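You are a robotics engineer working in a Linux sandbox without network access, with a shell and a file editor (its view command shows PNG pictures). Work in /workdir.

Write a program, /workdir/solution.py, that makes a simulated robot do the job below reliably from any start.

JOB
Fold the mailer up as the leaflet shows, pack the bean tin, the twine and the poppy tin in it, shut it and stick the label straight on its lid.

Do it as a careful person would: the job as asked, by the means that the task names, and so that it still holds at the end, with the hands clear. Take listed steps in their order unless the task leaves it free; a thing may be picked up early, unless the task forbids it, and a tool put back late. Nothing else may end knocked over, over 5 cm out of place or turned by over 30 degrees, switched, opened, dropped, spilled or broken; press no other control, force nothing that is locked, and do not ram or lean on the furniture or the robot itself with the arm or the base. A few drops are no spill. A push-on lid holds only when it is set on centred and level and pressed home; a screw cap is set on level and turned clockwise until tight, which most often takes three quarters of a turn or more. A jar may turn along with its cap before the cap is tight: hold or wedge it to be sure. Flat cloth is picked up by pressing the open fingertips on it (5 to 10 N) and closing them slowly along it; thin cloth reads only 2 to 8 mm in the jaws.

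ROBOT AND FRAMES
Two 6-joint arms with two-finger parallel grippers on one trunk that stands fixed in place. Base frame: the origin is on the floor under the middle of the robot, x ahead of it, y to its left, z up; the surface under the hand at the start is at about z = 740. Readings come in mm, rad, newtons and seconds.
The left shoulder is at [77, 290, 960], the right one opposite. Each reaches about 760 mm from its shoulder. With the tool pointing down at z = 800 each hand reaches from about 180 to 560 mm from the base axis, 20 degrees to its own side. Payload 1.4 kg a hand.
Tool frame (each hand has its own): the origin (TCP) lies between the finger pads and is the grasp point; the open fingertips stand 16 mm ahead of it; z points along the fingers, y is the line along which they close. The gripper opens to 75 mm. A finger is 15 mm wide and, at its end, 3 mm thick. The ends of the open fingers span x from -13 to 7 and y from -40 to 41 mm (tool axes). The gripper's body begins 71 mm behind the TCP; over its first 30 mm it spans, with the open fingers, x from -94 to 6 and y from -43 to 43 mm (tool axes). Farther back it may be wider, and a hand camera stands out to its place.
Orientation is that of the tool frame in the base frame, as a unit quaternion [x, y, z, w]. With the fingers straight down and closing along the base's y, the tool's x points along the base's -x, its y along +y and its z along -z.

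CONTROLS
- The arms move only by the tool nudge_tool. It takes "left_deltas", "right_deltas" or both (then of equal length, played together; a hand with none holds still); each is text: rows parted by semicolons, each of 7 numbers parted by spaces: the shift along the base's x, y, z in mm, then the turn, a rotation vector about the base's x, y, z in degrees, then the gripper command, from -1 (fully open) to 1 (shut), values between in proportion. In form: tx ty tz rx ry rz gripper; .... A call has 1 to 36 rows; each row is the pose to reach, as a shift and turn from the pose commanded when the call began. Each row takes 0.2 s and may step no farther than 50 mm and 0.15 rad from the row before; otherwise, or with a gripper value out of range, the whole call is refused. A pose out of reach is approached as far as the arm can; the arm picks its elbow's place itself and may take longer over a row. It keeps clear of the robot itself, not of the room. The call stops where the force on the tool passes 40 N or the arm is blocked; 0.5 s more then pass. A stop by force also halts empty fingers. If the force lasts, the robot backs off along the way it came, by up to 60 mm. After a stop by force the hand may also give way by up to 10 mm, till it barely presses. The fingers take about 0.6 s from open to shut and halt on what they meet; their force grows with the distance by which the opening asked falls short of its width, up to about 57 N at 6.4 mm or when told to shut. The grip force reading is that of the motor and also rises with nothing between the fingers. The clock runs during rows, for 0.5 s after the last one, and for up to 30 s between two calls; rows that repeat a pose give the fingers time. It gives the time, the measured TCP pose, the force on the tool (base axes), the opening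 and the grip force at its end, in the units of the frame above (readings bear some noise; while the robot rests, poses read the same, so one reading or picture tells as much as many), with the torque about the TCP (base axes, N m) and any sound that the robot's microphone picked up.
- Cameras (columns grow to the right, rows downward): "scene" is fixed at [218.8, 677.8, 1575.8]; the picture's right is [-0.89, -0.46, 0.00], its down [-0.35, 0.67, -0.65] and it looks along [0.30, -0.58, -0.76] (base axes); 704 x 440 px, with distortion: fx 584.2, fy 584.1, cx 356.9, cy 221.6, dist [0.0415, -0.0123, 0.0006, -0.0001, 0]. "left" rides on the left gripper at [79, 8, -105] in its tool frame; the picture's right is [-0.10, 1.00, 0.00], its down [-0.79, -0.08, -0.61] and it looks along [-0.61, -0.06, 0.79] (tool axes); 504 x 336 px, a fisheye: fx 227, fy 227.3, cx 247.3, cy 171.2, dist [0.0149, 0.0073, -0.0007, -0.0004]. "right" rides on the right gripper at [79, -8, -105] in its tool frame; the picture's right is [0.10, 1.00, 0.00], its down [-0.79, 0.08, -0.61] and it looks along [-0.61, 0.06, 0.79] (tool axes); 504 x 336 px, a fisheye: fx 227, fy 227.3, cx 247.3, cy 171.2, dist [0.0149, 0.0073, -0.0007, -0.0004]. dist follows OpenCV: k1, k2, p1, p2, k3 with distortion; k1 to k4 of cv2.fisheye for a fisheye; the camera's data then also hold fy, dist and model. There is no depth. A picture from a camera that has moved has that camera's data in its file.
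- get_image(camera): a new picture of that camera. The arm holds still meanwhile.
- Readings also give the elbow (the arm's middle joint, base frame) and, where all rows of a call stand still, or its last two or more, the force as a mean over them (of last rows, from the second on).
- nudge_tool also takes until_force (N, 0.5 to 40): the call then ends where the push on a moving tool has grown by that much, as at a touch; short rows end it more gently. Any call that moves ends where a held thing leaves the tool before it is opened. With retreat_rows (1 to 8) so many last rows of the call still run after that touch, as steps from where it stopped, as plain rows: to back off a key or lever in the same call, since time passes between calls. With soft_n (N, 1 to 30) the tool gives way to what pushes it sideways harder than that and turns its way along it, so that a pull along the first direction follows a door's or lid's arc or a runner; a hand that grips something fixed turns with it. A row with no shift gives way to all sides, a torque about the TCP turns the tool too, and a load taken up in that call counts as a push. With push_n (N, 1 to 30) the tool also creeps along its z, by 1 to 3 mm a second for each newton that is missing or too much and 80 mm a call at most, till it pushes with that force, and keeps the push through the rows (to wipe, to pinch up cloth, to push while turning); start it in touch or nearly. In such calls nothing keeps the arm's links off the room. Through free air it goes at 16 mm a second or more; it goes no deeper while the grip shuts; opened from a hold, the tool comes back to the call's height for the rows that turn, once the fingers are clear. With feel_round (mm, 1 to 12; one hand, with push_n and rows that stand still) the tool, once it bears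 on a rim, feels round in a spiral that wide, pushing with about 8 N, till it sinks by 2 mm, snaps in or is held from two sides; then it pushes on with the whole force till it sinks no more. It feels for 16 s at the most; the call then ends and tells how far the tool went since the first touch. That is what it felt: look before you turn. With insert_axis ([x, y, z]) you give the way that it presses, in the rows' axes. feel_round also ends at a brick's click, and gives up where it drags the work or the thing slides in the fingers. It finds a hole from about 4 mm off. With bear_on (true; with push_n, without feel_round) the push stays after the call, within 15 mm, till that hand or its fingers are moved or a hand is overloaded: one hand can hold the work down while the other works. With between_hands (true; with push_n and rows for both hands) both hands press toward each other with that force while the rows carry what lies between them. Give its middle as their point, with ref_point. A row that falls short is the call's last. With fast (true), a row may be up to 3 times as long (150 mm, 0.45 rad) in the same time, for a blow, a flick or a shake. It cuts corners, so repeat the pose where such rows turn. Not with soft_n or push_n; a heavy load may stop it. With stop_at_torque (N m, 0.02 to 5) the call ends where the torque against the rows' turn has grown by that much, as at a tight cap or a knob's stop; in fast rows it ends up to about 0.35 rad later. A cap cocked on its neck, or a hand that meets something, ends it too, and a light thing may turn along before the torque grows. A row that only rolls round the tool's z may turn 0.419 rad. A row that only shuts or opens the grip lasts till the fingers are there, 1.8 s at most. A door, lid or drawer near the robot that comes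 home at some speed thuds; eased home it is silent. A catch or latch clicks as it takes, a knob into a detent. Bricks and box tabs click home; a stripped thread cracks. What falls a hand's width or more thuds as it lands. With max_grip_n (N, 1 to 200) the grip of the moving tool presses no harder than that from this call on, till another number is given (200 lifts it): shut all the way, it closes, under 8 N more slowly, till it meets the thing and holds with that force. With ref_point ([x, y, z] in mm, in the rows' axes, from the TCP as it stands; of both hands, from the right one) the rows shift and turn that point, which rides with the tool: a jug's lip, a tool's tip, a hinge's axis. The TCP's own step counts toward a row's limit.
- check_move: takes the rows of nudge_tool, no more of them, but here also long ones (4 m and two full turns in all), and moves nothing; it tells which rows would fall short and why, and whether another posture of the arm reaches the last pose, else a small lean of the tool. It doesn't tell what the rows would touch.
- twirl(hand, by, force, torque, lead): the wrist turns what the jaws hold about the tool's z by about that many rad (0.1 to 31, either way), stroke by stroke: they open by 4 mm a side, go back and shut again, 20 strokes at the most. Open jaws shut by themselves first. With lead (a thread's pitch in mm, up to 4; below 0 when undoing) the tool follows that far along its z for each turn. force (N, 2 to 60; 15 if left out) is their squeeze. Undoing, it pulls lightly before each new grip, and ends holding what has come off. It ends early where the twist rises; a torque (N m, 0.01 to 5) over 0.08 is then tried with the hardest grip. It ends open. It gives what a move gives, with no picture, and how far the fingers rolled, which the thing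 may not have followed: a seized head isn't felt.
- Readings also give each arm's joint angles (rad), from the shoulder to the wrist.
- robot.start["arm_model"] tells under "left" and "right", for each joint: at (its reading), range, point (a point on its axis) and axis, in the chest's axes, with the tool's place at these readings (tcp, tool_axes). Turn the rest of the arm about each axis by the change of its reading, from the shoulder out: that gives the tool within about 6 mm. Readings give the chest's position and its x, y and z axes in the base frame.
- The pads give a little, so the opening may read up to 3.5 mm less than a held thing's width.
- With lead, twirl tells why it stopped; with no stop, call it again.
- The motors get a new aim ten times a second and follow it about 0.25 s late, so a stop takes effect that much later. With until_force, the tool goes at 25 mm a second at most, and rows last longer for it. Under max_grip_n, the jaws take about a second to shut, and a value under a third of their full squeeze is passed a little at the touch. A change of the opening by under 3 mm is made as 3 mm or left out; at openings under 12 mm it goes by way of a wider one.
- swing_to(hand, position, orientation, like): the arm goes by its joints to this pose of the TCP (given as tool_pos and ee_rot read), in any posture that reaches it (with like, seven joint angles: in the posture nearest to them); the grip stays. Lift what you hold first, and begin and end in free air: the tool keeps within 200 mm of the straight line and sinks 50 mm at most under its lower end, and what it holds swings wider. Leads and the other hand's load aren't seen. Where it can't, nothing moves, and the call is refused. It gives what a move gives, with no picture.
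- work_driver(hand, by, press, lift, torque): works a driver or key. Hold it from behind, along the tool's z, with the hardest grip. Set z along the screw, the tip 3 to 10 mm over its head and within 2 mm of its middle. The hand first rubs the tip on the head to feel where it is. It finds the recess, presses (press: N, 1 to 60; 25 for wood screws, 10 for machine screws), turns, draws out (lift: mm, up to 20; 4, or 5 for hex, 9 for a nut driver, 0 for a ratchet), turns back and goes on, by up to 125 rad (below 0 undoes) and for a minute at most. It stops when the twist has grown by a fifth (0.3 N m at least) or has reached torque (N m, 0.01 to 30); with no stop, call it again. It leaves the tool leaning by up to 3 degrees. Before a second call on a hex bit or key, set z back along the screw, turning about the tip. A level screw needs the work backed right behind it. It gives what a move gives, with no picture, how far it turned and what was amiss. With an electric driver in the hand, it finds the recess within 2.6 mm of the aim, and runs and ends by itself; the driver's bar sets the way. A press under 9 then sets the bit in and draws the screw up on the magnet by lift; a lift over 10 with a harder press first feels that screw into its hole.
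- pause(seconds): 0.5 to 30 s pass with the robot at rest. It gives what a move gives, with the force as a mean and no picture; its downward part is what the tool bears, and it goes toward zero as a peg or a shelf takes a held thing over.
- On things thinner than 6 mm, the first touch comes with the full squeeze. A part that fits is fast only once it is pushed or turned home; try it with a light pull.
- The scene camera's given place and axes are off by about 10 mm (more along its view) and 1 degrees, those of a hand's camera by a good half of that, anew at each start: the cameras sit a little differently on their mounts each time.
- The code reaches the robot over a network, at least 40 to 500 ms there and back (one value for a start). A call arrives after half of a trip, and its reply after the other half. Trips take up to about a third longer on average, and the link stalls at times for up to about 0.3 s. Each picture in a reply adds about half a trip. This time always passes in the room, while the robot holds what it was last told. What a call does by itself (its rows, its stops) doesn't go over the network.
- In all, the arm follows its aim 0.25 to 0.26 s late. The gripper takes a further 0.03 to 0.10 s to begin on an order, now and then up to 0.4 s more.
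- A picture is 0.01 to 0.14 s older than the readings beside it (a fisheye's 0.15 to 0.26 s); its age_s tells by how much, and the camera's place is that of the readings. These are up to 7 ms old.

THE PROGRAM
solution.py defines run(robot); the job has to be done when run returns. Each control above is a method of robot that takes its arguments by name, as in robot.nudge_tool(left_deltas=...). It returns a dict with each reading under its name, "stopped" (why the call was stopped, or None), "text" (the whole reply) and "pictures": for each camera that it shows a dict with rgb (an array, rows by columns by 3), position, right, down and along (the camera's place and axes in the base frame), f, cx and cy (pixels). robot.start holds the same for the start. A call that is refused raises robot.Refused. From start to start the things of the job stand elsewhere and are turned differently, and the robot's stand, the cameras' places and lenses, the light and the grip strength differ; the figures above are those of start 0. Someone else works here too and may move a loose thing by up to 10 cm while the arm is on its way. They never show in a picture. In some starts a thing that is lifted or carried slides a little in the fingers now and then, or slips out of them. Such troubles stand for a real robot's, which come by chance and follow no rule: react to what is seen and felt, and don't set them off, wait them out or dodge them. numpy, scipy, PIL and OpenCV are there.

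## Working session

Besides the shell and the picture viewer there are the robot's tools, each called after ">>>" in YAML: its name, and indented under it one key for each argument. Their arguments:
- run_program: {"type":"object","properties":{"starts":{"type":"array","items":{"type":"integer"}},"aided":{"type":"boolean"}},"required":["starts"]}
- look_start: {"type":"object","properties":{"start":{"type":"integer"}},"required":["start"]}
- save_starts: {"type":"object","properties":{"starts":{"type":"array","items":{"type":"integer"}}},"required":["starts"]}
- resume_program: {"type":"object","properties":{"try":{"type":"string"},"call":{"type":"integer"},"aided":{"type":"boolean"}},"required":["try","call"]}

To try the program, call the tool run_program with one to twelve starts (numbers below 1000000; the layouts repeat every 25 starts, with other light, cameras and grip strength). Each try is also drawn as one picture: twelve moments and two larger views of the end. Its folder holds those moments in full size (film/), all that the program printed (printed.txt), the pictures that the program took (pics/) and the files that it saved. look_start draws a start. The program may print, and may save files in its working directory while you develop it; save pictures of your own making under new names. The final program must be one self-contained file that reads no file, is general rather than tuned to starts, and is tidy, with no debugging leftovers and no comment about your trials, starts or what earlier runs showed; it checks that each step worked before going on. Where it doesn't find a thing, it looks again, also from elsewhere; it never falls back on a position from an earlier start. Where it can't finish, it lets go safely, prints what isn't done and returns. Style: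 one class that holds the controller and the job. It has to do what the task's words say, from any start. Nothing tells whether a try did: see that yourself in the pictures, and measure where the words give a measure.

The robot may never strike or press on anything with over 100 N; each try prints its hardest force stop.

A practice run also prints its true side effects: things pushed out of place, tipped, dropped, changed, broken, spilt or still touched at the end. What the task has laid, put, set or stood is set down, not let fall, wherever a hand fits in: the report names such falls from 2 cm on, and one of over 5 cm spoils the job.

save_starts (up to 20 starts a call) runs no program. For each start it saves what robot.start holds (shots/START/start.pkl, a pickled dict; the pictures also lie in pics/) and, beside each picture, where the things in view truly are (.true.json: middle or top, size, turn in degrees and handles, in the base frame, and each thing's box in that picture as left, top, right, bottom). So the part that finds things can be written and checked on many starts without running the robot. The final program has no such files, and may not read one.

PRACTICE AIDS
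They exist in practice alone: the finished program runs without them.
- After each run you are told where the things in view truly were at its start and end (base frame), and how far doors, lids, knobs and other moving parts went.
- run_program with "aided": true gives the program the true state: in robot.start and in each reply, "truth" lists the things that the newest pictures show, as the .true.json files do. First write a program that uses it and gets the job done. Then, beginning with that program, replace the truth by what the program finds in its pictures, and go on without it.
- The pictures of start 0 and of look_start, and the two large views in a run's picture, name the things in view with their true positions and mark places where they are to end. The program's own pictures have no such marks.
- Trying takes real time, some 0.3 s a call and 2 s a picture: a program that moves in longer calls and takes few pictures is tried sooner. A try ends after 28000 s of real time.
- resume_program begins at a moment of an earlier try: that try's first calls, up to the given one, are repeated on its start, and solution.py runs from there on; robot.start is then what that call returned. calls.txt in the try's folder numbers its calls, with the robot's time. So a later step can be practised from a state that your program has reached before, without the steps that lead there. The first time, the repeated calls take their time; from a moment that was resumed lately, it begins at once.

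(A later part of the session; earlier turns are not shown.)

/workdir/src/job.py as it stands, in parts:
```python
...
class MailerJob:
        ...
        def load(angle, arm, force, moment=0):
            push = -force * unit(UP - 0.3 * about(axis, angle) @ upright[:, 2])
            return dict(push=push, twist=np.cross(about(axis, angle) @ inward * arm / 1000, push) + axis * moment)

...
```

```bash
cd /workdir/src; cat p8_label.py p9_end.py; sed -n 1,110p p6_fold.py; cat off.py; cat hooks.py
```

```text
    # ------------------------------------------------------------ the label

    def label_grip(self, corner, roll, pitch):
        """Fingertips and tool axes for pinching the left (1) or right (-1) corner of the label's free edge."""
        label = self.things['label']
        frame = yawed(label.yaw)
        return label.place + frame @ (CORNER * [1, corner, 1]) + (FEEDER_HEIGHT + 1) * UP, frame @ pitched(pitch) @ leaning((0, 0, roll))

    def plan_label_grip(self):
        """The corner, roll and pitch that the left arm has most room for."""
        def merit(choice):
            (corner, roll, pitch), frame = choice, yawed(self.things['label'].yaw)
            tip, turn = self.label_grip(*choice)
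            places = [tip + frame @ offset - turn @ TIP for offset in ((-26, 0, 50), (-24, 0, 3), (0, 0, 0), (3, -40 * corner, 110))]
            room = min(inverse('left', place, turn)[1] - (clear_of_trunk(place, turn)[0] - place)[0] / 50 for place in places)
            return min(room, 0.15) - (62 - pitch) / 200 + 0.01 * corner - roll / 3000

        return max(((corner, roll, pitch) for corner in (1, -1) for roll in (-90, 90) for pitch in (62, 54, 46, 38, 30)), key=merit)

    def turn_mailer(self, corner, roll):
        """Turn the shut mailer clockwise, by one end of its front wall, till the left wrist can lay the label square on it."""
        def within_range():
            point = self.waypoint('left', label_arc(3, corner), pitched(62) @ leaning((0, 0, roll)))
            return reach_margin('left', point['tip'], point['turn']) > 0.1

        def push(attempt):
            start, share = np.array([-WALL_X - 6, 76, 22]), 0.4 if attempt else 1
            end = start + 125 * share * level(14)
            self.fly('left', start + [-25, 0, 120], (20, 8, -70), 0)
            self.move('left', step(start + [-25, 0, 40], pace=20), step(start - [11, 0, 0]), step(start, push=(2, 0, 0), pace=4),
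                      step(end, pace=6), wait(3), step(end + [-28, 12, 8], push=NO_PUSH), step(end + [-50, 22, 120], pace=20))
            self.state[:2] += 88 * share * level(self.angle('yaw') - 5)[:2]
            self.expect({'yaw': self.angle('yaw') - 28 * share})
            self.park('left')
            self.look('right')

        self.until('the shut mailer cannot be turned', within_range, push)

    def approach_label(self):
        """Stand over the label till the hand's camera confirms its place; gives the grip."""
        for _ in range(4):
            before, grip = self.things['label'], self.plan_label_grip()
            self.turn_mailer(*grip[:2])
            tip, turn = self.label_grip(*grip)
            self.travel('left', tip + yawed(before.yaw) @ [-10, 0, 110], turn, 30)
            seen = self.spot(self.see('left'), 'label')
            if seen and np.linalg.norm(seen.place - before.place) < 12 and abs(seen.yaw - before.yaw) < 6:
                return grip
            self.go_aside('left')
            self.find('label')
            if np.linalg.norm(self.things['label'].place - before.place) < 5:
                self.travel('left', tip + yawed(before.yaw) @ [-10, 0, 110], turn, 30)
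                return grip
        raise RuntimeError('the label does not show clearly')

    def peel_label(self, corner, roll, pitch):
        """Pinch a corner and peel it up and inward."""
        hand, frame = 'left', yawed(self.things['label'].yaw)
        tip, turn = self.label_grip(corner, roll, pitch)
        self.glide(hand, dict(tip=tip + frame @ [-26, 0, 50], pace=15), dict(tip=tip + frame @ [-24, 0, 3], pace=8), dict(rows=2))
        tip = tip - 0.5 * (self.pose(hand)[0] - self.arms[hand].goal[0])
        self.glide(hand, dict(tip=tip, pace=4), dict(rows=2), dict(gap=0, rows=6), max_grip_n=30)
        tip = self.pose(hand)[0]
        self.glide(hand, *(one for up, inward in PEEL for one in (dict(tip=tip + frame @ [3, -inward * corner, up], pace=5), dict(rows=3))))

    def label_on_lid(self):
        """Place and yaw of the label in the mailer's frame, judged by its far edge; None if there is no label."""
        self.look('right', LABEL_VIEW)
        view, (origin, axes) = self.see('right'), self.site('left')
        rows, columns = np.nonzero(colour_of(view, 'label')[0])
        x, y = axes[:2, :2].T @ (onto_level(view, sight_lines(view, np.c_[columns, rows]), TABLE + LID_HEIGHT + 5) - origin[:2]).T
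        far = (x > 12) & (x < WALL_X + 2) & (np.abs(y) < 88)
        if far.sum() < 200:
            return None
        x, y = x[far], y[far]
        middle = np.percentile(y, [1, 99]).mean()
        places = np.linspace(-40, 40, 11)
        edge = np.array([x[np.abs(y - middle - place) < 4].max(initial=0) for place in places])
        slope, distance = theilslopes(edge, places)[:2]
        return Record(place=np.array([distance - LABEL_LENGTH / 2, middle + 30 * slope, 0]), yaw=-np.degrees(np.arctan(slope)))

    def lay_label(self, corner, roll):
        """Touch the far edge down, square the label by sight and lower it; False if the fingers prove empty.

        The glue holds on to the lower finger, so the other hand pins the label while the fingers draw out.
        """
        def held(angle, back=0, **more):
            return step(shift + turn @ (label_arc(angle, corner) - [back, 0, 0]), turn @ pitched(62) @ leaning((0, 0, roll)),
                        pace=4, **more)

        shift, turn, lower = np.zeros(3), np.eye(3), 7 * np.sign(roll)
        self.move('left', step(held(45)['at'] + 30 * UP, held(45)['lean'], pace=35), wait(1))
        self.look('right')
        self.move('left', *(one for angle in (45, 38, 30, 22, 15) for one in (held(angle), wait(3))))
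        for _ in range(3):
            seen = self.label_on_lid()
            if seen is None:
                self.rise('left', 200)
                return False
            if abs(seen.yaw) < 1.5 and np.linalg.norm(seen.place) < 6:
                break
            back = yawed(-np.clip(seen.yaw, -12, 12))
            shift, turn = back @ (shift - seen.place), back @ turn
            self.move('left', held(15, rows=4), wait(3))
        self.move('left', held(8), wait(3), held(3), wait(3))
        self.fly('right', (28, -6, 135), (-10, 30, -90), 0)
        self.move('right', step((28, -6, 88)), step((28, -6, 76), pace=4))
        self.bear_down('right', 10)
        self.move('left', held(3, gap=14, finger=lower, rows=4), max_grip_n=200)
        self.move('left', *(one for back in (6, 12, 20, 30, 42) for one in (held(3, back, finger=lower), wait(3))),
                  step(held(3, 42)['at'] + [0, 15, 60]))
        self.move('right', step(push=NO_PUSH, rows=2), step((28, -6, 100)))
        return True

    def tap(self, places, force):
        self.move('right', *(one for x, y in places for one in (
            step((x, y, 88), (5, 15, -30), pace=15), step((x, y, 74)), step(push=(0, 0, -force), rows=2),
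            step((x - 3, y, 88), push=NO_PUSH, rows=2))))

    def press_label(self):
        """Press the label on all over and the lid home once more, and check both."""
        def shut_by_touch(force):
            self.move('right', step((-42, 0, 95)), step((-42, 0, 74), pace=6))
            self.bear_down('right', force)
            height = self.where('right')[2]
            self.move('right', step((-45, 0, 95), push=NO_PUSH, rows=3))
            return height < LID_HEIGHT + 6

        self.park('left')
        self.look('right')
        self.fly('right', (30, 44, 125), (5, 15, -30), 0)
        for x in (30, 0, -30):
            self.tap([(x, y) for y in (44, 22, 0, -22, -44)], 5)
        home = any(shut_by_touch(force) for force in (12, 18, 24))
        self.rise('right', 160)
        seen = self.label_on_lid()
        self.look('right', HIGH_VIEW, {'lid': (50, 92)})
        if not home or self.angle('lid') < 76:
            raise RuntimeError('the lid is not quite shut')
        if seen is None or abs(seen.yaw) > 5:
            raise RuntimeError('the label is not straight on the lid')

    def stick_label(self):
        def fetch():
            self.go_aside('left')
            self.find('label')
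            self.park('left')
            self.look('right')
            corner, roll, pitch = self.approach_label()
            self.peel_label(corner, roll, pitch)
            return self.lay_label(corner, roll)

        if not any(fetch() for _ in range(3)):
            raise RuntimeError('the label does not come off its backing')

    # ------------------------------------------------------------ the job

    def stages(self):
        return [('making room', self.prepare), ('breaking the creases', self.break_creases),
                ('the front wall', self.raise_front_wall), ('the back wall', self.raise_back_wall),
                ('the ears', self.fold_ears), ('the right wall', self.roll_right_wall), ('the left wall', self.roll_left_wall),
                ('packing', self.pack), ('the wings', self.fold_wings), ('shutting the lid', self.shut),
                ('laying the label', self.stick_label), ('pressing the label on', self.press_label)]

    def withdraw(self):
        """Set down what is carried, open both hands and take them up."""
        self.holder = None
        for hand in HANDS:
            try:
                if hand == 'right' and self.carried and self.holding():
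                    self.rise(hand, 130)
                    self.set_aside()
                self.glide(hand, dict(load=NO_PUSH, rows=2), dict(gap=max(self.opening(hand), 40), rows=4), max_grip_n=200)
                self.rise(hand, 200)
            except (RuntimeError, self.robot.Refused) as trouble:
                print(f'The {hand} hand could not withdraw: {trouble}')
        self.carried = None

    def take_stock(self):
        """After a setback, see how the mailer stands now."""
        self.fly('left', *HIGH_VIEW)
        self.look('right', HIGH_VIEW, {'front': (0, 100), 'back': (0, 100)})

    def carry_out(self, name, stage):
        """Run a stage, and after a setback once more; False if it stays undone."""
        for attempt in range(2):
            try:
                if attempt and stage != self.prepare:
                    self.take_stock()
                stage()
                return True
            except (RuntimeError, ValueError, self.robot.Refused) as trouble:
                print(f'Setback in {name}: {trouble}.')
                self.withdraw()
        return False

    def work(self):
        stages = self.stages()
        while stages and self.carry_out(*stages[0]):
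            del stages[0]
        if stages:
            print(f'Not done: {", ".join(name for name, _ in stages)}.')


def run(robot):
    MailerJob(robot).work()
    # ------------------------------------------------------------ making room

    def prepare(self):
        """Calibrate, find everything, clear the goods away and bring the blank before the robot."""
        self.survey_table(self.calibrate({'right': 11, 'left': 10}))
        for name in (*GOODS, 'label'):
            self.find(name)
        self.feeder_side = self.footprint('label')[:, 1].min()
        self.work_x = min(392, self.table.near + 112) if self.table.near > 235 else min(375, self.table.far - 328)
        self.work_y = np.clip(self.feeder_side - 285, -60, 0)
        swept = [np.add(HAND_ROOM, [x, self.work_y]) for x in (self.work_x, 400)]
        for state in np.linspace(self.state, flat_state(self.work_x, self.work_y, 0), 12):
            swept += panel_outlines(state)
        self.park('left')
        self.clear_away(swept)
        self.rise('right', 150)
        self.look('right', LOW_VIEW)
        self.bring(self.work_x, self.work_y)
        self.survey_table(self.calibrate({'right': 12, 'left': 13}))
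        self.fly('left', *HIGH_VIEW)

    def plan_drag(self, x, y):
        """Where a fingertip on the card has to start and end; friction under the card decides how it turns."""
        origin, axes = self.site('left')
        flat = self.angle('back') < 8
        centre, spin = np.array([62 if self.angle('back') < 45 else 20, 0, 0]), -wrapped(self.angle('yaw'))
        wanted = np.r_[([x, y, 0] + centre - origin - axes @ centre)[:2], 250 * np.radians(spin)]
        spots = [(along, across, 3) for along in (-40, 0, 40) for across in range(-220, 151, 30) if abs(across) < 165 or self.angle('right inner') < 8]
        spots = spots + [(along, across, 3) for along in (100, 170) for across in (-60, 0)] if flat else [spot for spot in spots if spot[0] < -20]
        plans = []
        for spot in spots:
            lever = np.cross(UP, yawed(spin / 2) @ axes @ (spot - centre))[:2]
            rate = lever / (lever @ lever + 180 ** 2)
            response = np.vstack([np.eye(2) - np.outer(lever, rate), 250 * rate])
            slide = np.linalg.lstsq(response, wanted, rcond=None)[0]
            start = origin + axes @ spot
            end = start + np.r_[slide + 6 * unit(slide), 0]
            pitch, turn = reaching('right', [start + 60 * UP, end + 60 * UP])
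            state, turned = self.state.copy(), np.degrees(rate @ slide)
            state[:2], state[5] = (end + yawed(turned) @ (origin - start))[:2], state[5] + turned
            jam = max(0, np.vstack(panel_outlines(state))[:, 0].max() - self.table.far) if flat else 0
            if min(start[0], end[0]) > max(280, self.table.near + 25):
                plans.append((np.linalg.norm(response @ slide - wanted) + pitch + 3 * jam, len(plans), start, end, turn, state))
        return min(plans)[2:]

    def near(self, x, y, slack):
        """Whether the mailer lies at this place, square to the robot, within (mm, mm, degrees)."""
        return bool(np.all(np.abs([self.angle('x') - x, self.angle('y') - y, wrapped(self.angle('yaw'))]) < slack))

    def bring(self, x, y):
        """Slide the unfolded mailer to a place."""
        def drag(attempt):
            if not attempt:
                self.park('left')
            start, end, turn, state = self.plan_drag(x, y)
            spin = state[5] - self.state[5]
            turn = yawed(-spin / 2) @ turn
            self.travel('right', start + 90 * UP, turn, 0)
            self.glide('right', dict(tip=start + 9 * UP, pace=20), dict(tip=start, pace=4))
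            self.slide('right', end, yawed(spin) @ turn, 11)
            self.rise('right', 100)
            self.state = state
            self.look('right', LOW_VIEW, {'base': (0, 28)} if self.angle('back') > 8 else None)

        self.until('the mailer cannot be brought into place', lambda: self.near(x, y, (9, 16, 3.5)), drag, 7)

    def carry(self, hand, x, y, yaw, press):
        """Move the mailer along with the hand that is on it."""
        tip, turn = self.arms[hand].goal
        spin = np.clip(wrapped(yaw - self.angle('yaw')), -40, 40)
        goal = np.r_[x, y, self.angle('z')] + yawed(spin) @ (tip - self.state[:3])
        way = unit(goal - tip)
        self.glide(hand, dict(load=(0.35 * way - UP) * press, rows=2), dict(tip=goal + 3 * way, turn=yawed(spin) @ turn, pace=12),
                   dict(tip=goal, load=-press * UP, rows=2))
        self.expect(dict(x=x, y=y, yaw=self.angle('yaw') + spin))

    # ------------------------------------------------------------ breaking the creases

    def prise(self, hand, edge, inward, lean, top, length, spare):
        """Turn a flat panel up with one finger outside its free edge and the other pressing on its crease."""
        inward, edge, upright = np.r_[inward, 0.], np.r_[edge, 0.], leaning(lean)
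        axis, half = np.cross(UP, inward), FULL_GAP / 2

        def load(angle, arm, force, moment=0):
            push = -force * unit(UP - 0.3 * about(axis, angle) @ upright[:, 2])
            return dict(push=push, twist=np.cross(about(axis, angle) @ inward * arm / 1000, push) + axis * moment)

        def turned(foot, arm, angle, **more):
            """The hand tilted about a point on its closing line, `arm` inward of its middle."""
            return step(foot - about(axis, angle) @ inward * arm, about(axis, angle) @ upright, **more)

        def tilt():
            closing = self.site(hand)[1].T @ self.pose(hand)[1][:, 1]
            return -np.degrees(np.arcsin(closing[2] * np.sign(closing @ inward)))

        def closing_line(arm):
            return self.where(hand) + about(axis, tilt()) @ inward * arm

        def grip():
            """Stand on the outer finger, tilt till the inner one bears too, and close till the edge is caught."""
            arm, slope = -self.opening(hand) / 2, -4.5
            foot = closing_line(arm)
            self.anchor(hand, turned=True)
            self.move(hand, turned(foot, arm, -6, **load(0, -30, 14), rows=4),
                      turned(foot, -half, slope, **load(0, -15, 20), gap=FULL_GAP, rows=4))
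            for aim, bearing, gap in PRISE_STEPS:
                slope += np.clip(aim - tilt(), 0.2, 1.5)
                self.move(hand, turned(foot + inward * (FULL_GAP - gap) / 2, -half, slope, **load(0, bearing, 20), rows=2),
                          step(gap=gap), max_grip_n=14)
                if self.reading[hand + '_grip_force'] > 9:
import pickle,json,glob,time,sys
exec(open('/workdir/src/job.py').read())
np.set_printoptions(precision=1,suppress=True,linewidth=200)
class Fake:
    Refused=ValueError
    def __init__(s,start): s.start=start
    def get_image(s,camera): return s.start


# ================================================================ DEV ONLY
import pickle, glob, os, time, threading, _thread, traceback
np.set_printoptions(precision=1, suppress=True, linewidth=200)
def dbg(*a):
    with open('dbg.txt', 'a') as f: print(*a, file=f)
def watchdog(sec):
    def stop():
        _thread.interrupt_main(); time.sleep(30); os._exit(1)
    t = threading.Timer(sec, stop); t.daemon = True; t.start()
TRUE = {'front wall': 'front', 'back wall': 'back', 'lid': 'lid', 'tuck flap': 'tuck'}
for _h in HANDS:
    TRUE.update({f'{_h} {a}': f'{_h} {b}' for a, b in (('front ear', 'front_ear'), ('back ear', 'back_ear'), ('lid wing', 'wing'), ('outer wall', 'outer'), ('wall top', 'top'), ('inner wall', 'inner'))})
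def short(k): return k.replace('left ', 'L').replace('right ', 'R').replace('front_ear', 'fe').replace('back_ear', 'be')
class Spy:
    def __init__(s, robot, n): s.robot = robot; s.n = n; s.Refused = robot.Refused; s.start = robot.start; s.job = None; s.pics = 0
    def __getattr__(s, k):
        f = getattr(s.robot, k)
        def g(**kw):
            s.n += 1; r = f(**kw); s.job.note(r); s.pics += k == 'get_image'
            ex = [l for l in r['text'].split('\n') if not l.startswith(('time', 'left_', 'right_', 'chest', 'left joints', 'right joints', 'stops so', 'picture', 'truth'))]
            if k != 'get_image' and (ex or r['stopped']): dbg('   >>', s.n, str(ex)[:260])
            return r
        return g
class Dev(MailerJob):
    verbose = True; holder = carried = None; locked = {}; reviving = False; detail = (); quiet = ('prise', 'slide', 'pick', 'clear_away', 'hover'); correct = False
    def __init__(s, robot):
        s.truth = {}; s.fresh = {}; s.said = {}; s.gauge = None; s.views = []; s.looks = []; s.note(robot.start)
        super().__init__(Spy(robot, 0)); s.robot.job = s
    def __getstate__(s): return {k: v for k, v in s.__dict__.items() if k not in ('robot', 'views', 'looks', 'reading')}
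    def keep(s, name=None):
        s.calls = s.robot.n; os.makedirs('st', exist_ok=True); pickle.dump(s.__getstate__(), open(f'st/{name or s.calls}.pkl', 'wb'))
    def mark(s, name): s.keep(name); dbg('MARK', name, 'call', s.robot.n, 'real %.0f' % (time.time() - T0))
    def note(s, r):
        T = {t['name']: t for t in r.get('truth', [])}; s.truth.update(T); s.fresh = {TRUE[k[7:]]: t['now'] for k, t in T.items() if k[7:] in TRUE}
        m = T.get('mailer')
        if m:
            B = yawed(m['yaw'] + 90)
            for w, kids in (('back', ('lid', 'left back ear', 'right back ear')), ('front', ('left front ear', 'right front ear'))):
                for k in kids:
                    t = T.get('mailer ' + k)
                    if t and w not in s.fresh and m['tilt'] < 3:
                        if k == 'lid': v = B.T @ (np.array(t['pivot']) - m['centre']) - [61.3, 0, 0]
                        else: v = B.T @ t['axis']; v = v * np.sign(v[2] + 1e-6) * [1 if w == 'back' else -1, 1, 1]
                        if v[2] > 0.1: s.fresh[w] = np.degrees(np.arctan2(v[2], v[0]))
            s.fresh.update(x=m['centre'][0], y=m['centre'][1], yaw=wrapped(m['yaw'] + 90), tilt=m['tilt'])
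            if s.gauge is not None:
                p = s.mine(m['centre']); s.fresh.update(x=p[0], y=p[1], yaw=s.fresh['yaw'] + s.gauge[2])
        t, m = T.get('label'), T.get('mailer lid')
        if m and getattr(s, 'labelling', 0): s.lid = m
        if t and hasattr(s, 'lid'):
            m = s.lid; yaw = heading(m['axis']) + 90; v = yawed(yaw).T @ (np.array(t['centre']) - m['centre'])
            s.fresh.update(lx=v[0], ly=v[1], lz=t['centre'][2], lyaw=wrapped(t['yaw'] + 90 - yaw), ltilt=t['tilt'])
            if 'label feeder' in T: s.fresh.update(fx=T['label feeder']['centre'][0], fy=T['label feeder']['centre'][1])
    def label_on_lid(s):
        f = super().label_on_lid(); dbg(s.robot.n, 'LABEL seen', f and (np.round(f.place[:2], 1), round(f.yaw, 1)), 'true', [round(s.fresh.get(k, 99), 1) for k in ('lx', 'ly', 'lyaw', 'lid')], s.state[[0, 1, 5]]); return f
    def stick_label(s):
        s.labelling = 1; super().stick_label()
    def mine(s, p): return yawed(s.gauge[2]) @ (np.array(p, float) - s.gauge[0]) + s.gauge[1] if s.gauge is not None else np.array(p, float)
    def changes(s):
        a = {k: round(v) for k, v in s.fresh.items() if abs(v - s.said.get(k, 0)) > 1.6}; s.said.update(a)
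        return ' '.join('%s=%d' % (short(k), v) for k, v in a.items())
    def play(s, hand, plan, **o):
        ok = super().play(hand, plan, **o); s.keep(); tag = [f.name for f in traceback.extract_stack() if f.name not in ('play', 'glide', 'move', 'sweep', 'travel', 'fly', '<lambda>', '<genexpr>', 'insist', 'play2')][-1]
        if s.verbose and tag not in ('calibrate_hand', 'go_aside') + s.quiet:
            c = s.changes(); axes = s.site(hand)[1]; e = axes.T @ (s.pose(hand)[0] - s.arms[hand].goal[0])
            if c or tag in s.detail or not (tag in ('look', 'rise') or np.linalg.norm(e) < 7):
                dbg(s.robot.n, tag, hand[0], np.round(s.where(hand)), 'err', np.round(e), 'op %.0f' % s.opening(hand), *(['F', np.round(axes.T @ s.reading[hand + '_force'])] if np.abs(s.arms[hand].load[:3]).max() > 6 else []), *(['tilt %.1f gf %.0f' % (np.degrees(np.arcsin(s.pose(hand)[1][2, 1])), s.reading[hand + '_grip_force'])] if tag == 'prise' else []), c)
        if s.fresh.get('tilt', 0) > 50: raise RuntimeError('tipped')
        return ok
    def see(s, camera):
        v = super().see(camera); v.index = s.robot.pics - 1
        s.views.append(dict({k: getattr(v, k) for k in ('camera', 'lens', 'eye', 'axes', 'doubt', 'arms', 'given', 'index')}, cast=s.casts[camera], call=s.robot.n, fresh=dict(s.fresh), state=s.state.copy(),
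                            things={k: (s.mine(t['centre']), t['yaw'] + (s.gauge[2] if s.gauge else 0), t['tilt']) for k, t in s.truth.items() if k in (*GOODS, 'label')}))
        s.keep(); return v
    def learn(s, view):
        ok = super().learn(view)
        if not ok: dbg('  learn failed', s.robot.n, view.camera)
        return ok
    def calibrate(s, counts):
        v = super().calibrate(counts); m = s.truth.get('mailer')
        dbg('calibrated', {c: '%.1f' % np.mean([np.sum(s.misfit(k, s.calibration) ** 2) / 6 for k in s.sights if k.camera == c] or [0]) for c in UNKNOWNS}, s.state[[0, 1, 5]], m and (m['centre'], m['yaw'] + 90))
        for h in HANDS: dbg('   ', h, 'lag', s.arms[h].lag * 1e3, 'bias', s.arms[h].bias * 1e3, 'foot', s.errors(h)[30:33], 'cam', s.errors(h)[6:9])
        if m:
            a = np.array(s.truth['mailer left inner wall']['pivot']) - s.truth['mailer right inner wall']['pivot'] if all(f'mailer {h} inner wall' in s.truth for h in HANDS) else level(m['yaw'] + 180)
            yaw = heading(a) - 90; yaw = yaw if abs(wrapped(yaw - m['yaw'] - 90)) < 0.7 else m['yaw'] + 90
            s.gauge = np.r_[m['centre'][:2], 0], np.r_[s.state[:2], 0], wrapped(s.state[5] - yaw)
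        return v
    def survey_table(s, view): super().survey_table(view); dbg(s.table)
    def spot(s, view, name):
        f = super().spot(view, name); t = s.truth.get(name)
        dbg(s.robot.n, 'spot', name, view.camera, f and (f.place[:2], round(f.yaw), round(f.miss, 1)), 'err', f and t and ((f.place - s.mine(t['centre']))[:2], round(wrapped(f.yaw - t['yaw'] - (90 if name == 'label' else 0), 180)))); return f
    def estimate(s, views, unsure):
        fit = super().estimate(views, unsure); s.last = Record(found=fit.found, share=fit.share, spread=fit.spread)
        s.looks.append(dict(views=[v.index for v in views], unsure=unsure, locked=dict(s.locked), prior=s.state.copy(), fit=fit.state.copy(), fresh=dict(s.fresh))); return fit
    def look(s, hand, stance=HIGH_VIEW, unsure=None):
        try: super().look(hand, stance, unsure)
        except RuntimeError as e:
            dbg('LOOK FAILED', e)
            if not (s.correct and s.fresh): raise
        true = {}
        for v in s.views[-3:]: true.update(v['fresh'])
        bad = {k: s.angle(k) - v for k, v in true.items() if k in SLOT and abs(s.angle(k) - v) > (1.4 if k in ('x', 'y', 'yaw') else 2.5 if k in (unsure or ()) or k in ('front', 'back') else 6)}
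        dbg(s.robot.n, 'LOOK', hand[0], '%d %.2f' % (s.last.found, s.last.share), ' '.join('%s=%.0f' % (short(k), s.angle(k)) for k in unsure or ()), '| off:', ' '.join('%s%+.0f' % (short(k), v) for k, v in bad.items()), '|', s.changes())
        if s.correct and true.get('tilt', 0) < 4: s.expect({k: true[k] for k, v in bad.items() if abs(v) > 4})
        s.keep()
    def carry_out(s, name, stage):
        ok = super().carry_out(name, stage)
        if ok: s.mark(stage.__name__)
        if ok and stage.__name__ in ('pack', 'shut'):
            T = s.truth; m = T['mailer']; B = yawed(m['yaw'] + 90); dbg('GOODS', *[np.round(B.T @ (np.array(T[k]['centre']) - np.r_[m['centre'][:2], 740])) for k in GOODS])
        s.save(); return ok
    def withdraw(s): dbg('SETBACK', traceback.format_exc().strip().split('\n')[-1], [f.name for f in traceback.extract_tb(__import__('sys').exc_info()[2])]); super().withdraw()
    def stages(s):
        L = super().stages(); names = [f.__name__ for _, f in L]
        return [a for a in L[names.index(s.first) if s.first else 0:names.index(s.final) + 1 if s.final else None]]
    def save(s): pickle.dump((s.views, s.looks), open('log.pkl', 'wb'))
def begin(robot, state=None):
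    global T0; T0 = time.time()
    if state is None: return Dev(robot)
    D = [pickle.load(open(glob.glob('/workdir/runs/%s*/st/%s.pkl' % tuple(one.split('/')))[0], 'rb')) for one in state.split('|')]
    d = Dev.__new__(Dev); d.__dict__.update(min(D, key=lambda k: sum(min(np.linalg.norm(k['arms'][h].sent[0] - robot.start[h + '_tool_pos']), np.linalg.norm(forward(h, k['arms'][h].joints)[0] - robot.start[h + '_tool_pos'])) for h in HANDS)))
    d.views = []; d.looks = []; d.robot = Spy(robot, d.calls); d.robot.job = d; d.reading = robot.start; return d
def go(robot, state=None, first=None, final=None, limit=2400, extra=None, until=None):
    if until: limit = until - time.time()
    if until and limit < 420: return
    watchdog(limit); d = begin(robot, state); d.first = first; d.final = final
    try: extra(d) if extra else d.work()
    except BaseException: dbg(traceback.format_exc()); print(traceback.format_exc()[-600:])
    dbg('END', d.robot.n, 'real %.0f' % (time.time() - T0)); d.save()
```

```bash
cd /workdir; ls runs | grep 096; for d in runs/096*; do echo == $d; grep -E "GOODS|SETBACK|LABEL seen|END|near=|FAILED|learn failed" $d/dbg.txt | cut -c1-200; done
```

```text
096_start27
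096_start28
096_start30
096_start31
096_start32
096_start33
096_start35
096_start36
== runs/096_start27
namespace(near=np.float64(172.0), right=np.float64(-392.0), far=np.float64(686.0))
namespace(near=np.float64(168.0), right=np.float64(-392.0), far=np.float64(686.0))
GOODS [ 36. -28.  11.] [-14. -27.  12.] [-11.  40.  11.]
GOODS [ 34. -28.  11.] [-20. -26.  12.] [-12.  42.  11.]
670 LABEL seen (array([-6.3, -3. ]), np.float64(2.3)) true [np.float64(-3.0), np.float64(0.9), np.float64(1.1), 89.5] [376.9 -28.1  -0.1]
676 LABEL seen (array([2.2, 4.1]), np.float64(-0.0)) true [np.float64(3.9), np.float64(3.1), np.float64(-0.9), 89.4] [378.  -27.6  -0. ]
704 LABEL seen (array([ 3.1, -3.5]), np.float64(-1.2)) true [np.float64(2.9), np.float64(5.1), np.float64(0.1), 91.2] [378.  -27.7   0.2]
END 708 real 2168
== runs/096_start28
  learn failed 51 left
namespace(near=np.float64(204.0), right=np.float64(-384.0), far=np.float64(678.0))
namespace(near=np.float64(208.0), right=np.float64(-384.0), far=np.float64(678.0))
GOODS [ 35. -30.  11.] [-16. -26.  12.] [-10.  39.  11.]
GOODS [ 36. -30.  11.] [-17. -26.  12.] [-11.  39.  11.]
702 LABEL seen (array([-2.2, -5.9]), np.float64(-1.3)) true [np.float64(-2.9), np.float64(-5.1), np.float64(-2.6), 89.2] [477.6 -38.5 -29.1]
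708 LABEL seen (array([1.7, 9.1]), np.float64(1.0)) true [np.float64(0.1), np.float64(8.1), np.float64(-0.6), 89.1] [476.9 -38.5 -29. ]
714 LABEL seen (array([-0.4,  0.9]), np.float64(-0.0)) true [np.float64(-2.2), np.float64(-0.1), np.float64(-0.6), 89.0] [476.7 -38.4 -28.9]
742 LABEL seen (array([-5.4, -9.1]), np.float64(-0.9)) true [np.float64(-6.2), np.float64(-1.2), np.float64(0.4), 91.2] [479.1 -36.2 -28.3]
END 746 real 2102
== runs/096_start30
namespace(near=np.float64(208.0), right=np.float64(-400.0), far=np.float64(718.0))
namespace(near=np.float64(208.0), right=np.float64(-400.0), far=np.float64(718.0))
GOODS [ 36. -27.  11.] [-15. -27.  12.] [-14.  39.  11.]
GOODS [ 35. -29.  11.] [-17. -28.  12.] [-15.  41.  11.]
690 LABEL seen (array([-1.3,  6.3]), np.float64(4.6)) true [np.float64(-1.3), np.float64(-1.8), np.float64(2.8), 89.1] [475.2 -43.1 -26.9]
696 LABEL seen (array([-1.5, -8.9]), np.float64(-2.1)) true [np.float64(-3.1), np.float64(-7.2), np.float64(-2.2), 89.0] [476.7 -43.5 -26.7]
702 LABEL seen (array([ 7. , 11.5]), np.float64(2.3)) true [np.float64(3.1), np.float64(7.2), np.float64(0.8), 89.0] [476.5 -42.9 -26.8]
731 LABEL seen (array([ -8.7, -21.9]), np.float64(-1.6)) true [np.float64(-6.2), np.float64(-7.6), np.float64(-1.2), 91.2] [481.1 -40.5 -26.7]
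END 735 real 2135
== runs/096_start31
SETBACK RuntimeError: the flat mailer is not found ['carry_out', 'prepare', 'calibrate', 'calibrate', 'find_blank']
SETBACK RuntimeError: the flat mailer is not found ['carry_out', 'prepare', 'calibrate', 'calibrate', 'find_blank']
END 20 real 35
== runs/096_start32
namespace(near=np.float64(316.0), right=np.float64(-448.0), far=np.float64(826.0))
namespace(near=np.float64(316.0), right=np.float64(-448.0), far=np.float64(826.0))
GOODS [ 36. -28.  11.] [-17. -25.  12.] [-12.  40.  11.]
GOODS [ 35. -31.  11.] [-18. -28.  12.] [-12.  39.  11.]
624 LABEL seen (array([-4.4, -4.7]), np.float64(2.7)) true [np.float64(-2.0), np.float64(0.0), np.float64(1.0), 90.9] [370.5 -23.1  -0.3]
630 LABEL seen (array([-0.6,  8.4]), np.float64(-0.7)) true [np.float64(1.0), np.float64(5.0), np.float64(-2.0), 90.7] [370.5 -22.9  -0.1]
636 LABEL seen (array([4.7, 0.1]), np.float64(0.9)) true [np.float64(3.0), np.float64(-2.0), np.float64(0.0), 90.7] [370.6 -23.7  -0.4]
664 LABEL seen (array([  1.5, -10.6]), np.float64(-1.0)) true [np.float64(1.0), np.float64(-2.0), np.float64(0.0), 91.2] [372.1 -21.9  -0.2]
END 668 real 1929
== runs/096_start33
namespace(near=np.float64(220.0), right=np.float64(-396.0), far=np.float64(738.0))
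namespace(near=np.float64(220.0), right=np.float64(-400.0), far=np.float64(734.0))
GOODS [ 35. -33.  11.] [-18. -26.  12.] [-14.  40.  11.]
GOODS [ 35. -34.  11.] [-19. -26.  12.] [-15.  42.  11.]
593 LABEL seen (array([-0.4,  0.4]), np.float64(2.1)) true [np.float64(-0.8), np.float64(6.0), np.float64(2.7), 91.3] [377.8 -33.    2.4]
599 LABEL seen (array([3.3, 6. ]), np.float64(-1.3)) true [np.float64(1.3), np.float64(8.0), np.float64(-0.3), 91.2] [378.3 -33.5   2.8]
605 LABEL seen (array([-0.1, -0.7]), np.float64(0.7)) true [np.float64(-2.9), np.float64(2.1), np.float64(1.7), 91.2] [378.  -34.7   2.4]
633 LABEL seen (array([-6.4, -9.8]), np.float64(-0.3)) true [np.float64(-2.9), np.float64(2.1), np.float64(1.7), 91.2] [382.6 -28.6   3.1]
END 637 real 1871
== runs/096_start35
namespace(near=np.float64(264.0), right=np.float64(-388.0), far=np.float64(842.0))
namespace(near=np.float64(264.0), right=np.float64(-388.0), far=np.float64(842.0))
SETBACK RuntimeError: tipped ['carry_out', 'break_creases', 'break_crease', 'until', 'act', 'prise', 'move', 'glide', 'play']
SETBACK RuntimeError: tipped ['carry_out', 'take_stock', 'fly', 'travel', 'sweep', 'play']
END 187 real 332
== runs/096_start36
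namespace(near=np.float64(208.0), right=np.float64(-364.0), far=np.float64(722.0))
namespace(near=np.float64(208.0), right=np.float64(-364.0), far=np.float64(722.0))
GOODS [ 36. -28.  11.] [-19. -29.  12.] [-10.  40.  11.]
GOODS [ 36. -28.  11.] [-18. -29.  12.] [-10.  41.  11.]
590 LABEL seen (array([ 0.5, -1.4]), np.float64(2.6)) true [np.float64(4.0), np.float64(2.0), np.float64(2.4), 91.1] [373.5 -23.6  -0.5]
596 LABEL seen (array([0.8, 2.5]), np.float64(0.0)) true [np.float64(4.0), np.float64(4.0), np.float64(-0.6), 91.1] [373.9 -23.5  -0.4]
624 LABEL seen (array([ 1.6, -2. ]), np.float64(-0.2)) true [np.float64(2.1), np.float64(5.0), np.float64(-0.1), 91.2] [373.4 -21.8  -0.2]
END 628 real 2003
```

```bash
cd /workdir; cat > /tmp/m.py <<'E'
import cv2,numpy as np,sys,glob,json
S=sys.argv[1:]
ims=[]
for s in S:
    f=glob.glob(f'/workdir/shots/{s}/pics/*scene.png')
    if not f: print('none',s); continue
    im=cv2.imread(f[0]); j=json.load(open(f[0].replace('.png','.json')))
    im=cv2.resize(im,(640,400)); cv2.putText(im,f"{s} {np.round(j['position'])} f{j['f']:.0f}",(5,20),0,0.6,(0,0,255),2); ims.append(im)
while len(ims)%3: ims.append(ims[0]*0)
cv2.imwrite('/tmp/m.png',np.vstack([np.hstack(ims[i:i+3]) for i in range(0,len(ims),3)]))
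E
python3 /tmp/m.py 57 29 1002 59 84 1003 78 1008 82; ls shots
```

```text
0
1
10
1000
1001
1002
1003
1004
1005
1006
1007
1008
1009
1010
1011
11
2
25
26
29
3
34
4
5
50
51
52
53
54
55
56
57
58
59
6
60
61
7
75
76
77
78
79
8
80
81
82
83
84
85
86
9
```

View /tmp/m.png

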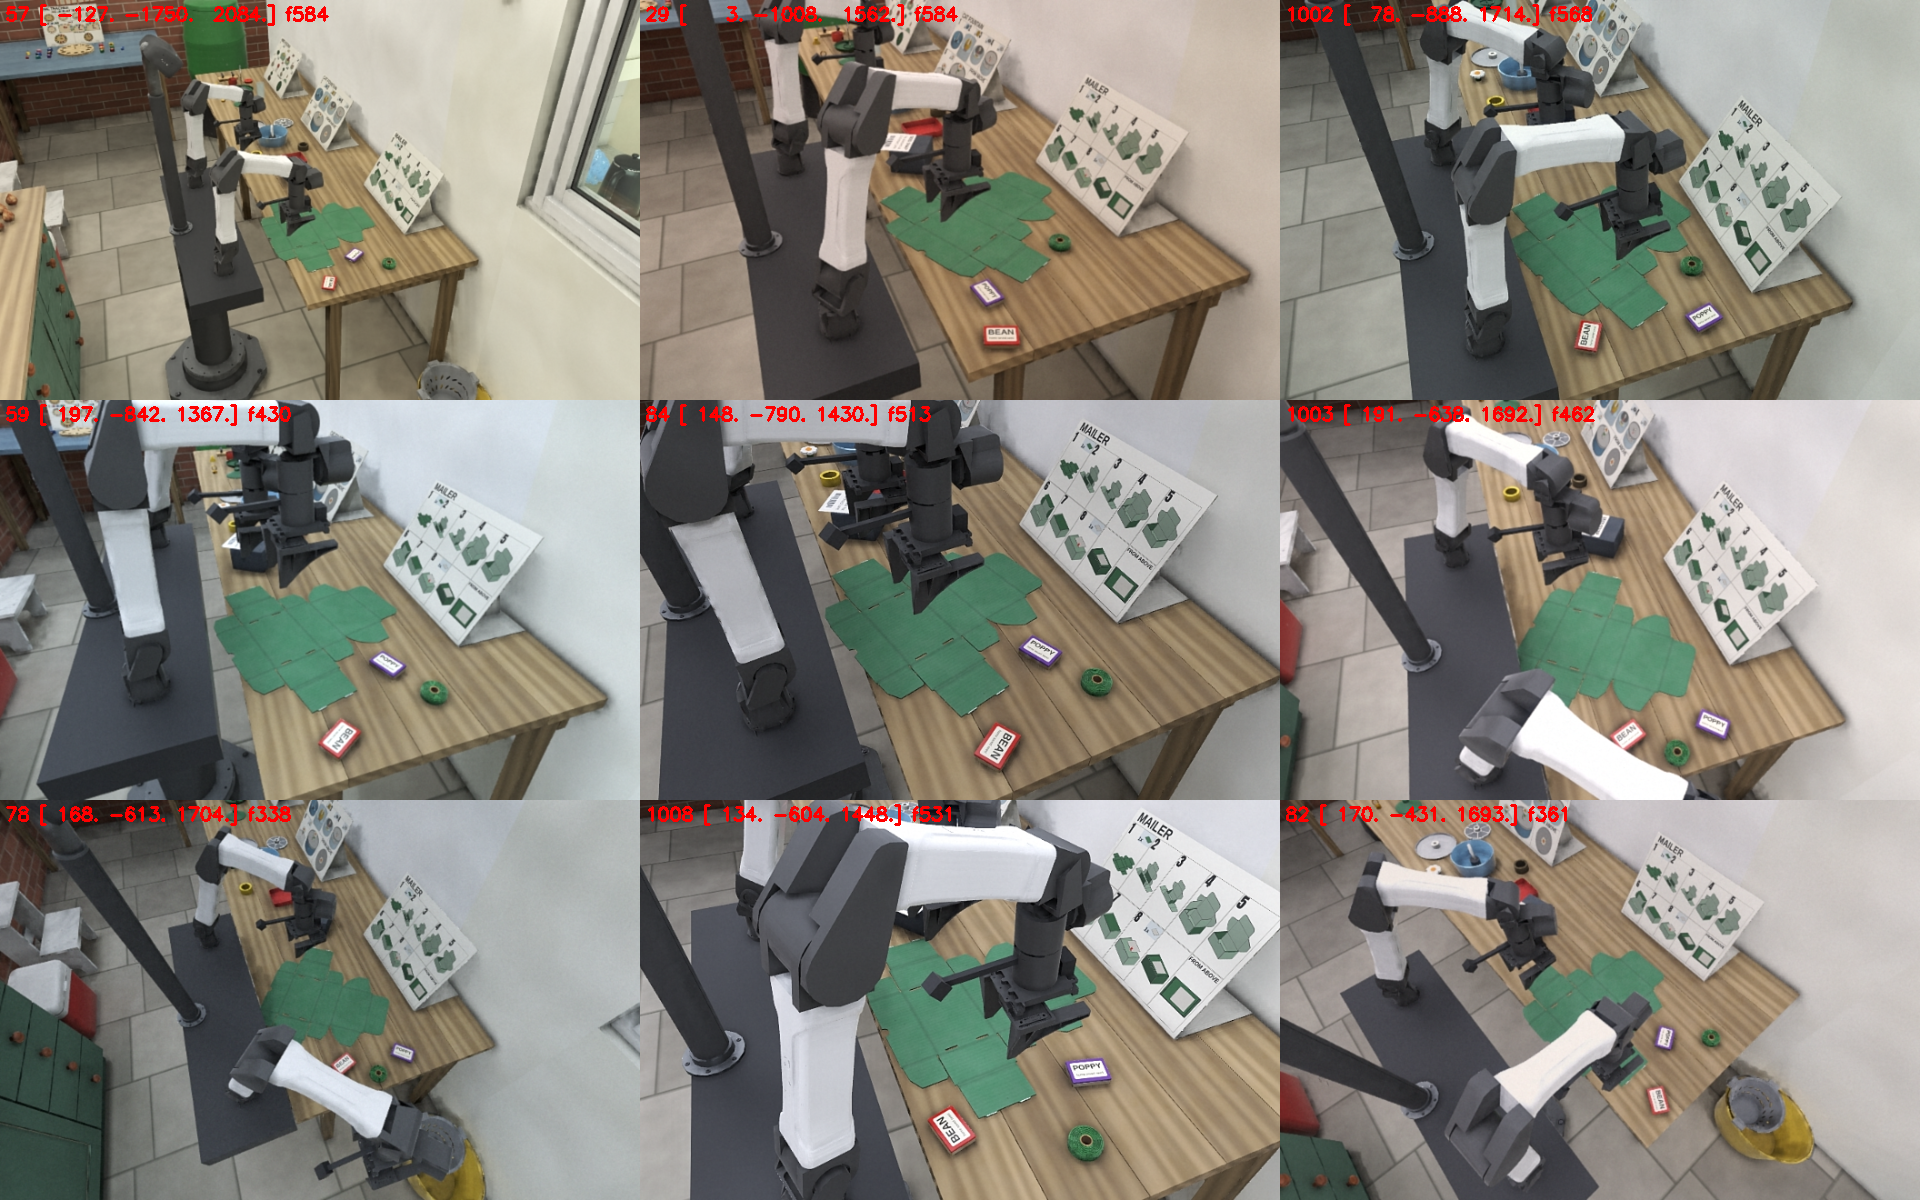

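```bash
cd /workdir; python3 /tmp/m.py 60 1004 50 1001 86 1010 75 52 1006; python3 - <<'E'
import pickle,glob,numpy as np
np.set_printoptions(precision=0,suppress=True,linewidth=200)
for f in sorted(glob.glob('/workdir/shots/*/start.pkl'),key=lambda f:int(f.split('/')[-2])):
    s=pickle.load(open(f,'rb')); p=s['pictures']['scene']
    print(f.split('/')[-2], np.array(p['position']), round(p['f']), np.array(s['left_tool_pos']), np.array(s['right_tool_pos']), end=' | ' )
E
```

```text
0 [ 219.  678. 1576.] 584 [308. 122. 954.] [ 297. -150. 1023.] | 1 [ 173.  714. 1368.] 556 [272.  27. 983.] [ 213. -513.  974.] | 2 [ 201.  662. 1528.] 468 [266.  49. 956.] [ 310. -247. 1009.] | 3 [  93.  752. 1400.] 558 [ 259.   79. 1000.] [ 232. -498.  978.] | 4 [ 166.  965. 1820.] 584 [314. 115. 954.] [ 288. -168. 1005.] | 5 [  98.  608. 1585.] 483 [315. 103. 954.] [ 358. -165.  954.] | 6 [ 334.  594. 1633.] 506 [283. 427. 953.] [ 236. -492. 1022.] | 7 [ 178.  865. 1823.] 584 [265.  53. 956.] [ 271. -574.  955.] | 8 [ 244.  752. 1407.] 477 [ 258.   85. 1013.] [ 317. -536.  956.] | 9 [ 125.  656. 1516.] 465 [274.   9. 956.] [ 323. -346.  953.] | 10 [ 380.  796. 1513.] 488 [263.  80. 974.] [ 369. -194.  954.] | 11 [ 197.  690. 1585.] 487 [290. 164. 991.] [ 281. -435.  990.] | 25 [ 222.  694. 1562.] 584 [295. 156. 984.] [ 313. -107.  954.] | 26 [ 328.  535. 1630.] 414 [295. 402. 952.] [ 290. -267.  975.] | 29 [    3. -1008.  1562.] 584 [271. 446. 968.] [ 304. -137.  953.] | 34 [ 265.  506. 1690.] 423 [272.   3. 957.] [ 312. -243.  992.] | 50 [ -48. 1047. 2186.] 584 [350. 185. 954.] [ 254.  -99. 1013.] | 51 [  37.  884. 1670.] 584 [272.  34. 982.] [ 371. -317.  953.] | 52 [ 183.  611. 1571.] 433 [268.  60. 954.] [ 228. -500. 1006.] | 53 [ -27.  675. 1431.] 584 [318.  94. 954.] [ 230. -497.  974.]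 | 54 [ 280.  837. 1451.] 566 [309. 122. 954.] [ 349. -184.  953.] | 55 [ 217.  718. 1519.] 488 [309. 134. 976.] [ 329. -220. 1004.] | 56 [ 270.  706. 1368.] 541 [319.  93. 955.] [ 324. -224.  953.] | 57 [ -127. -1750.  2084.] 584 [290. 416. 952.] [ 302. -253.  952.] | 58 [ 205.  797. 1365.] 584 [319. 104. 953.] [ 357. -164.  954.] | 59 [ 197. -842. 1367.] 430 [274.   9. 957.] [ 310. -247. 1023.] | 60 [ -32.  939. 2284.] 584 [323.  95. 953.] [ 344. -193.  953.] | 61 [  68.  960. 1779.] 584 [ 324.  228. 1015.] [ 279. -434.  995.] | 75 [ 198.  893. 1856.] 584 [297. 151. 982.] [ 310. -118.  975.] | 76 [ 284.  705. 1401.] 470 [267.  60. 982.] [ 257. -588.  956.] | 77 [ 140.  764. 1390.] 584 [318.  94. 954.] [ 322. -231.  990.] | 78 [ 168. -613. 1704.] 338 [325.  80. 954.] [ 282. -567.  955.] | 79 [ 315.  600. 1700.] 498 [260.  81. 998.] [ 301. -140.  981.] | 80 [ 199.  519. 1692.] 473 [264.  56. 956.] [ 303. -546.  955.] | 81 [ 340.  703. 1396.] 516 [324.  77. 954.] [ 349. -256.  953.] | 82 [ 170. -431. 1693.] 361 [321.  82. 955.] [ 300. -255.  953.] | 83 [ 303.  775. 1424.] 479 [ 262.   82. 1004.] [ 340. -198.  953.] | 84 [ 148. -790. 1430.] 513 [273.  -8. 957.] [ 285. -275.  993.] | 85 [ 163.  668. 1533.] 584 [319.  87. 954.] [ 250. -475.  984.] | 86 [-165.  926. 1688.] 584 [348. 189. 953.] [ 279. -436.  952.] | 1000 [  90.  886. 1831.] 584 [302. 140. 995.] [ 257.  -90. 1005.] | 1001 [-157. 1064. 2000.] 584 [272.  28. 955.] [ 291. -267. 1018.] | 1002 [  78. -888. 1714.] 568 [265.  67. 996.] [ 332. -254.  992.] | 1003 [ 191. -638. 1692.] 462 [265.  54. 999.] [ 282. -568.  955.] | 1004 [-197.  998. 2196.] 584 [315. 104. 954.] [ 284. -175. 1002.] | 1005 [ 165.  706. 1490.] 549 [311. 126. 953.] [ 246. -480.  984.] | 1006 [ 190.  672. 1375.] 514 [313. 111. 954.] [ 350. -241.  953.]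 | 1007 [ 326.  556. 1671.] 449 [291. 415. 991.] [ 365. -286.  953.] | 1008 [ 134. -604. 1448.] 531 [318.  93. 954.] [ 341. -196.  953.] | 1009 [ 236.  641. 1569.] 440 [273.  16. 956.] [ 328. -306.  953.] | 1010 [ 215.  749. 1521.] 570 [321.  99. 953.] [ 343. -196.  953.] | 1011 [  87.  806. 1394.] 584 [299. 148. 988.] [ 279. -435.  951.] | 
```

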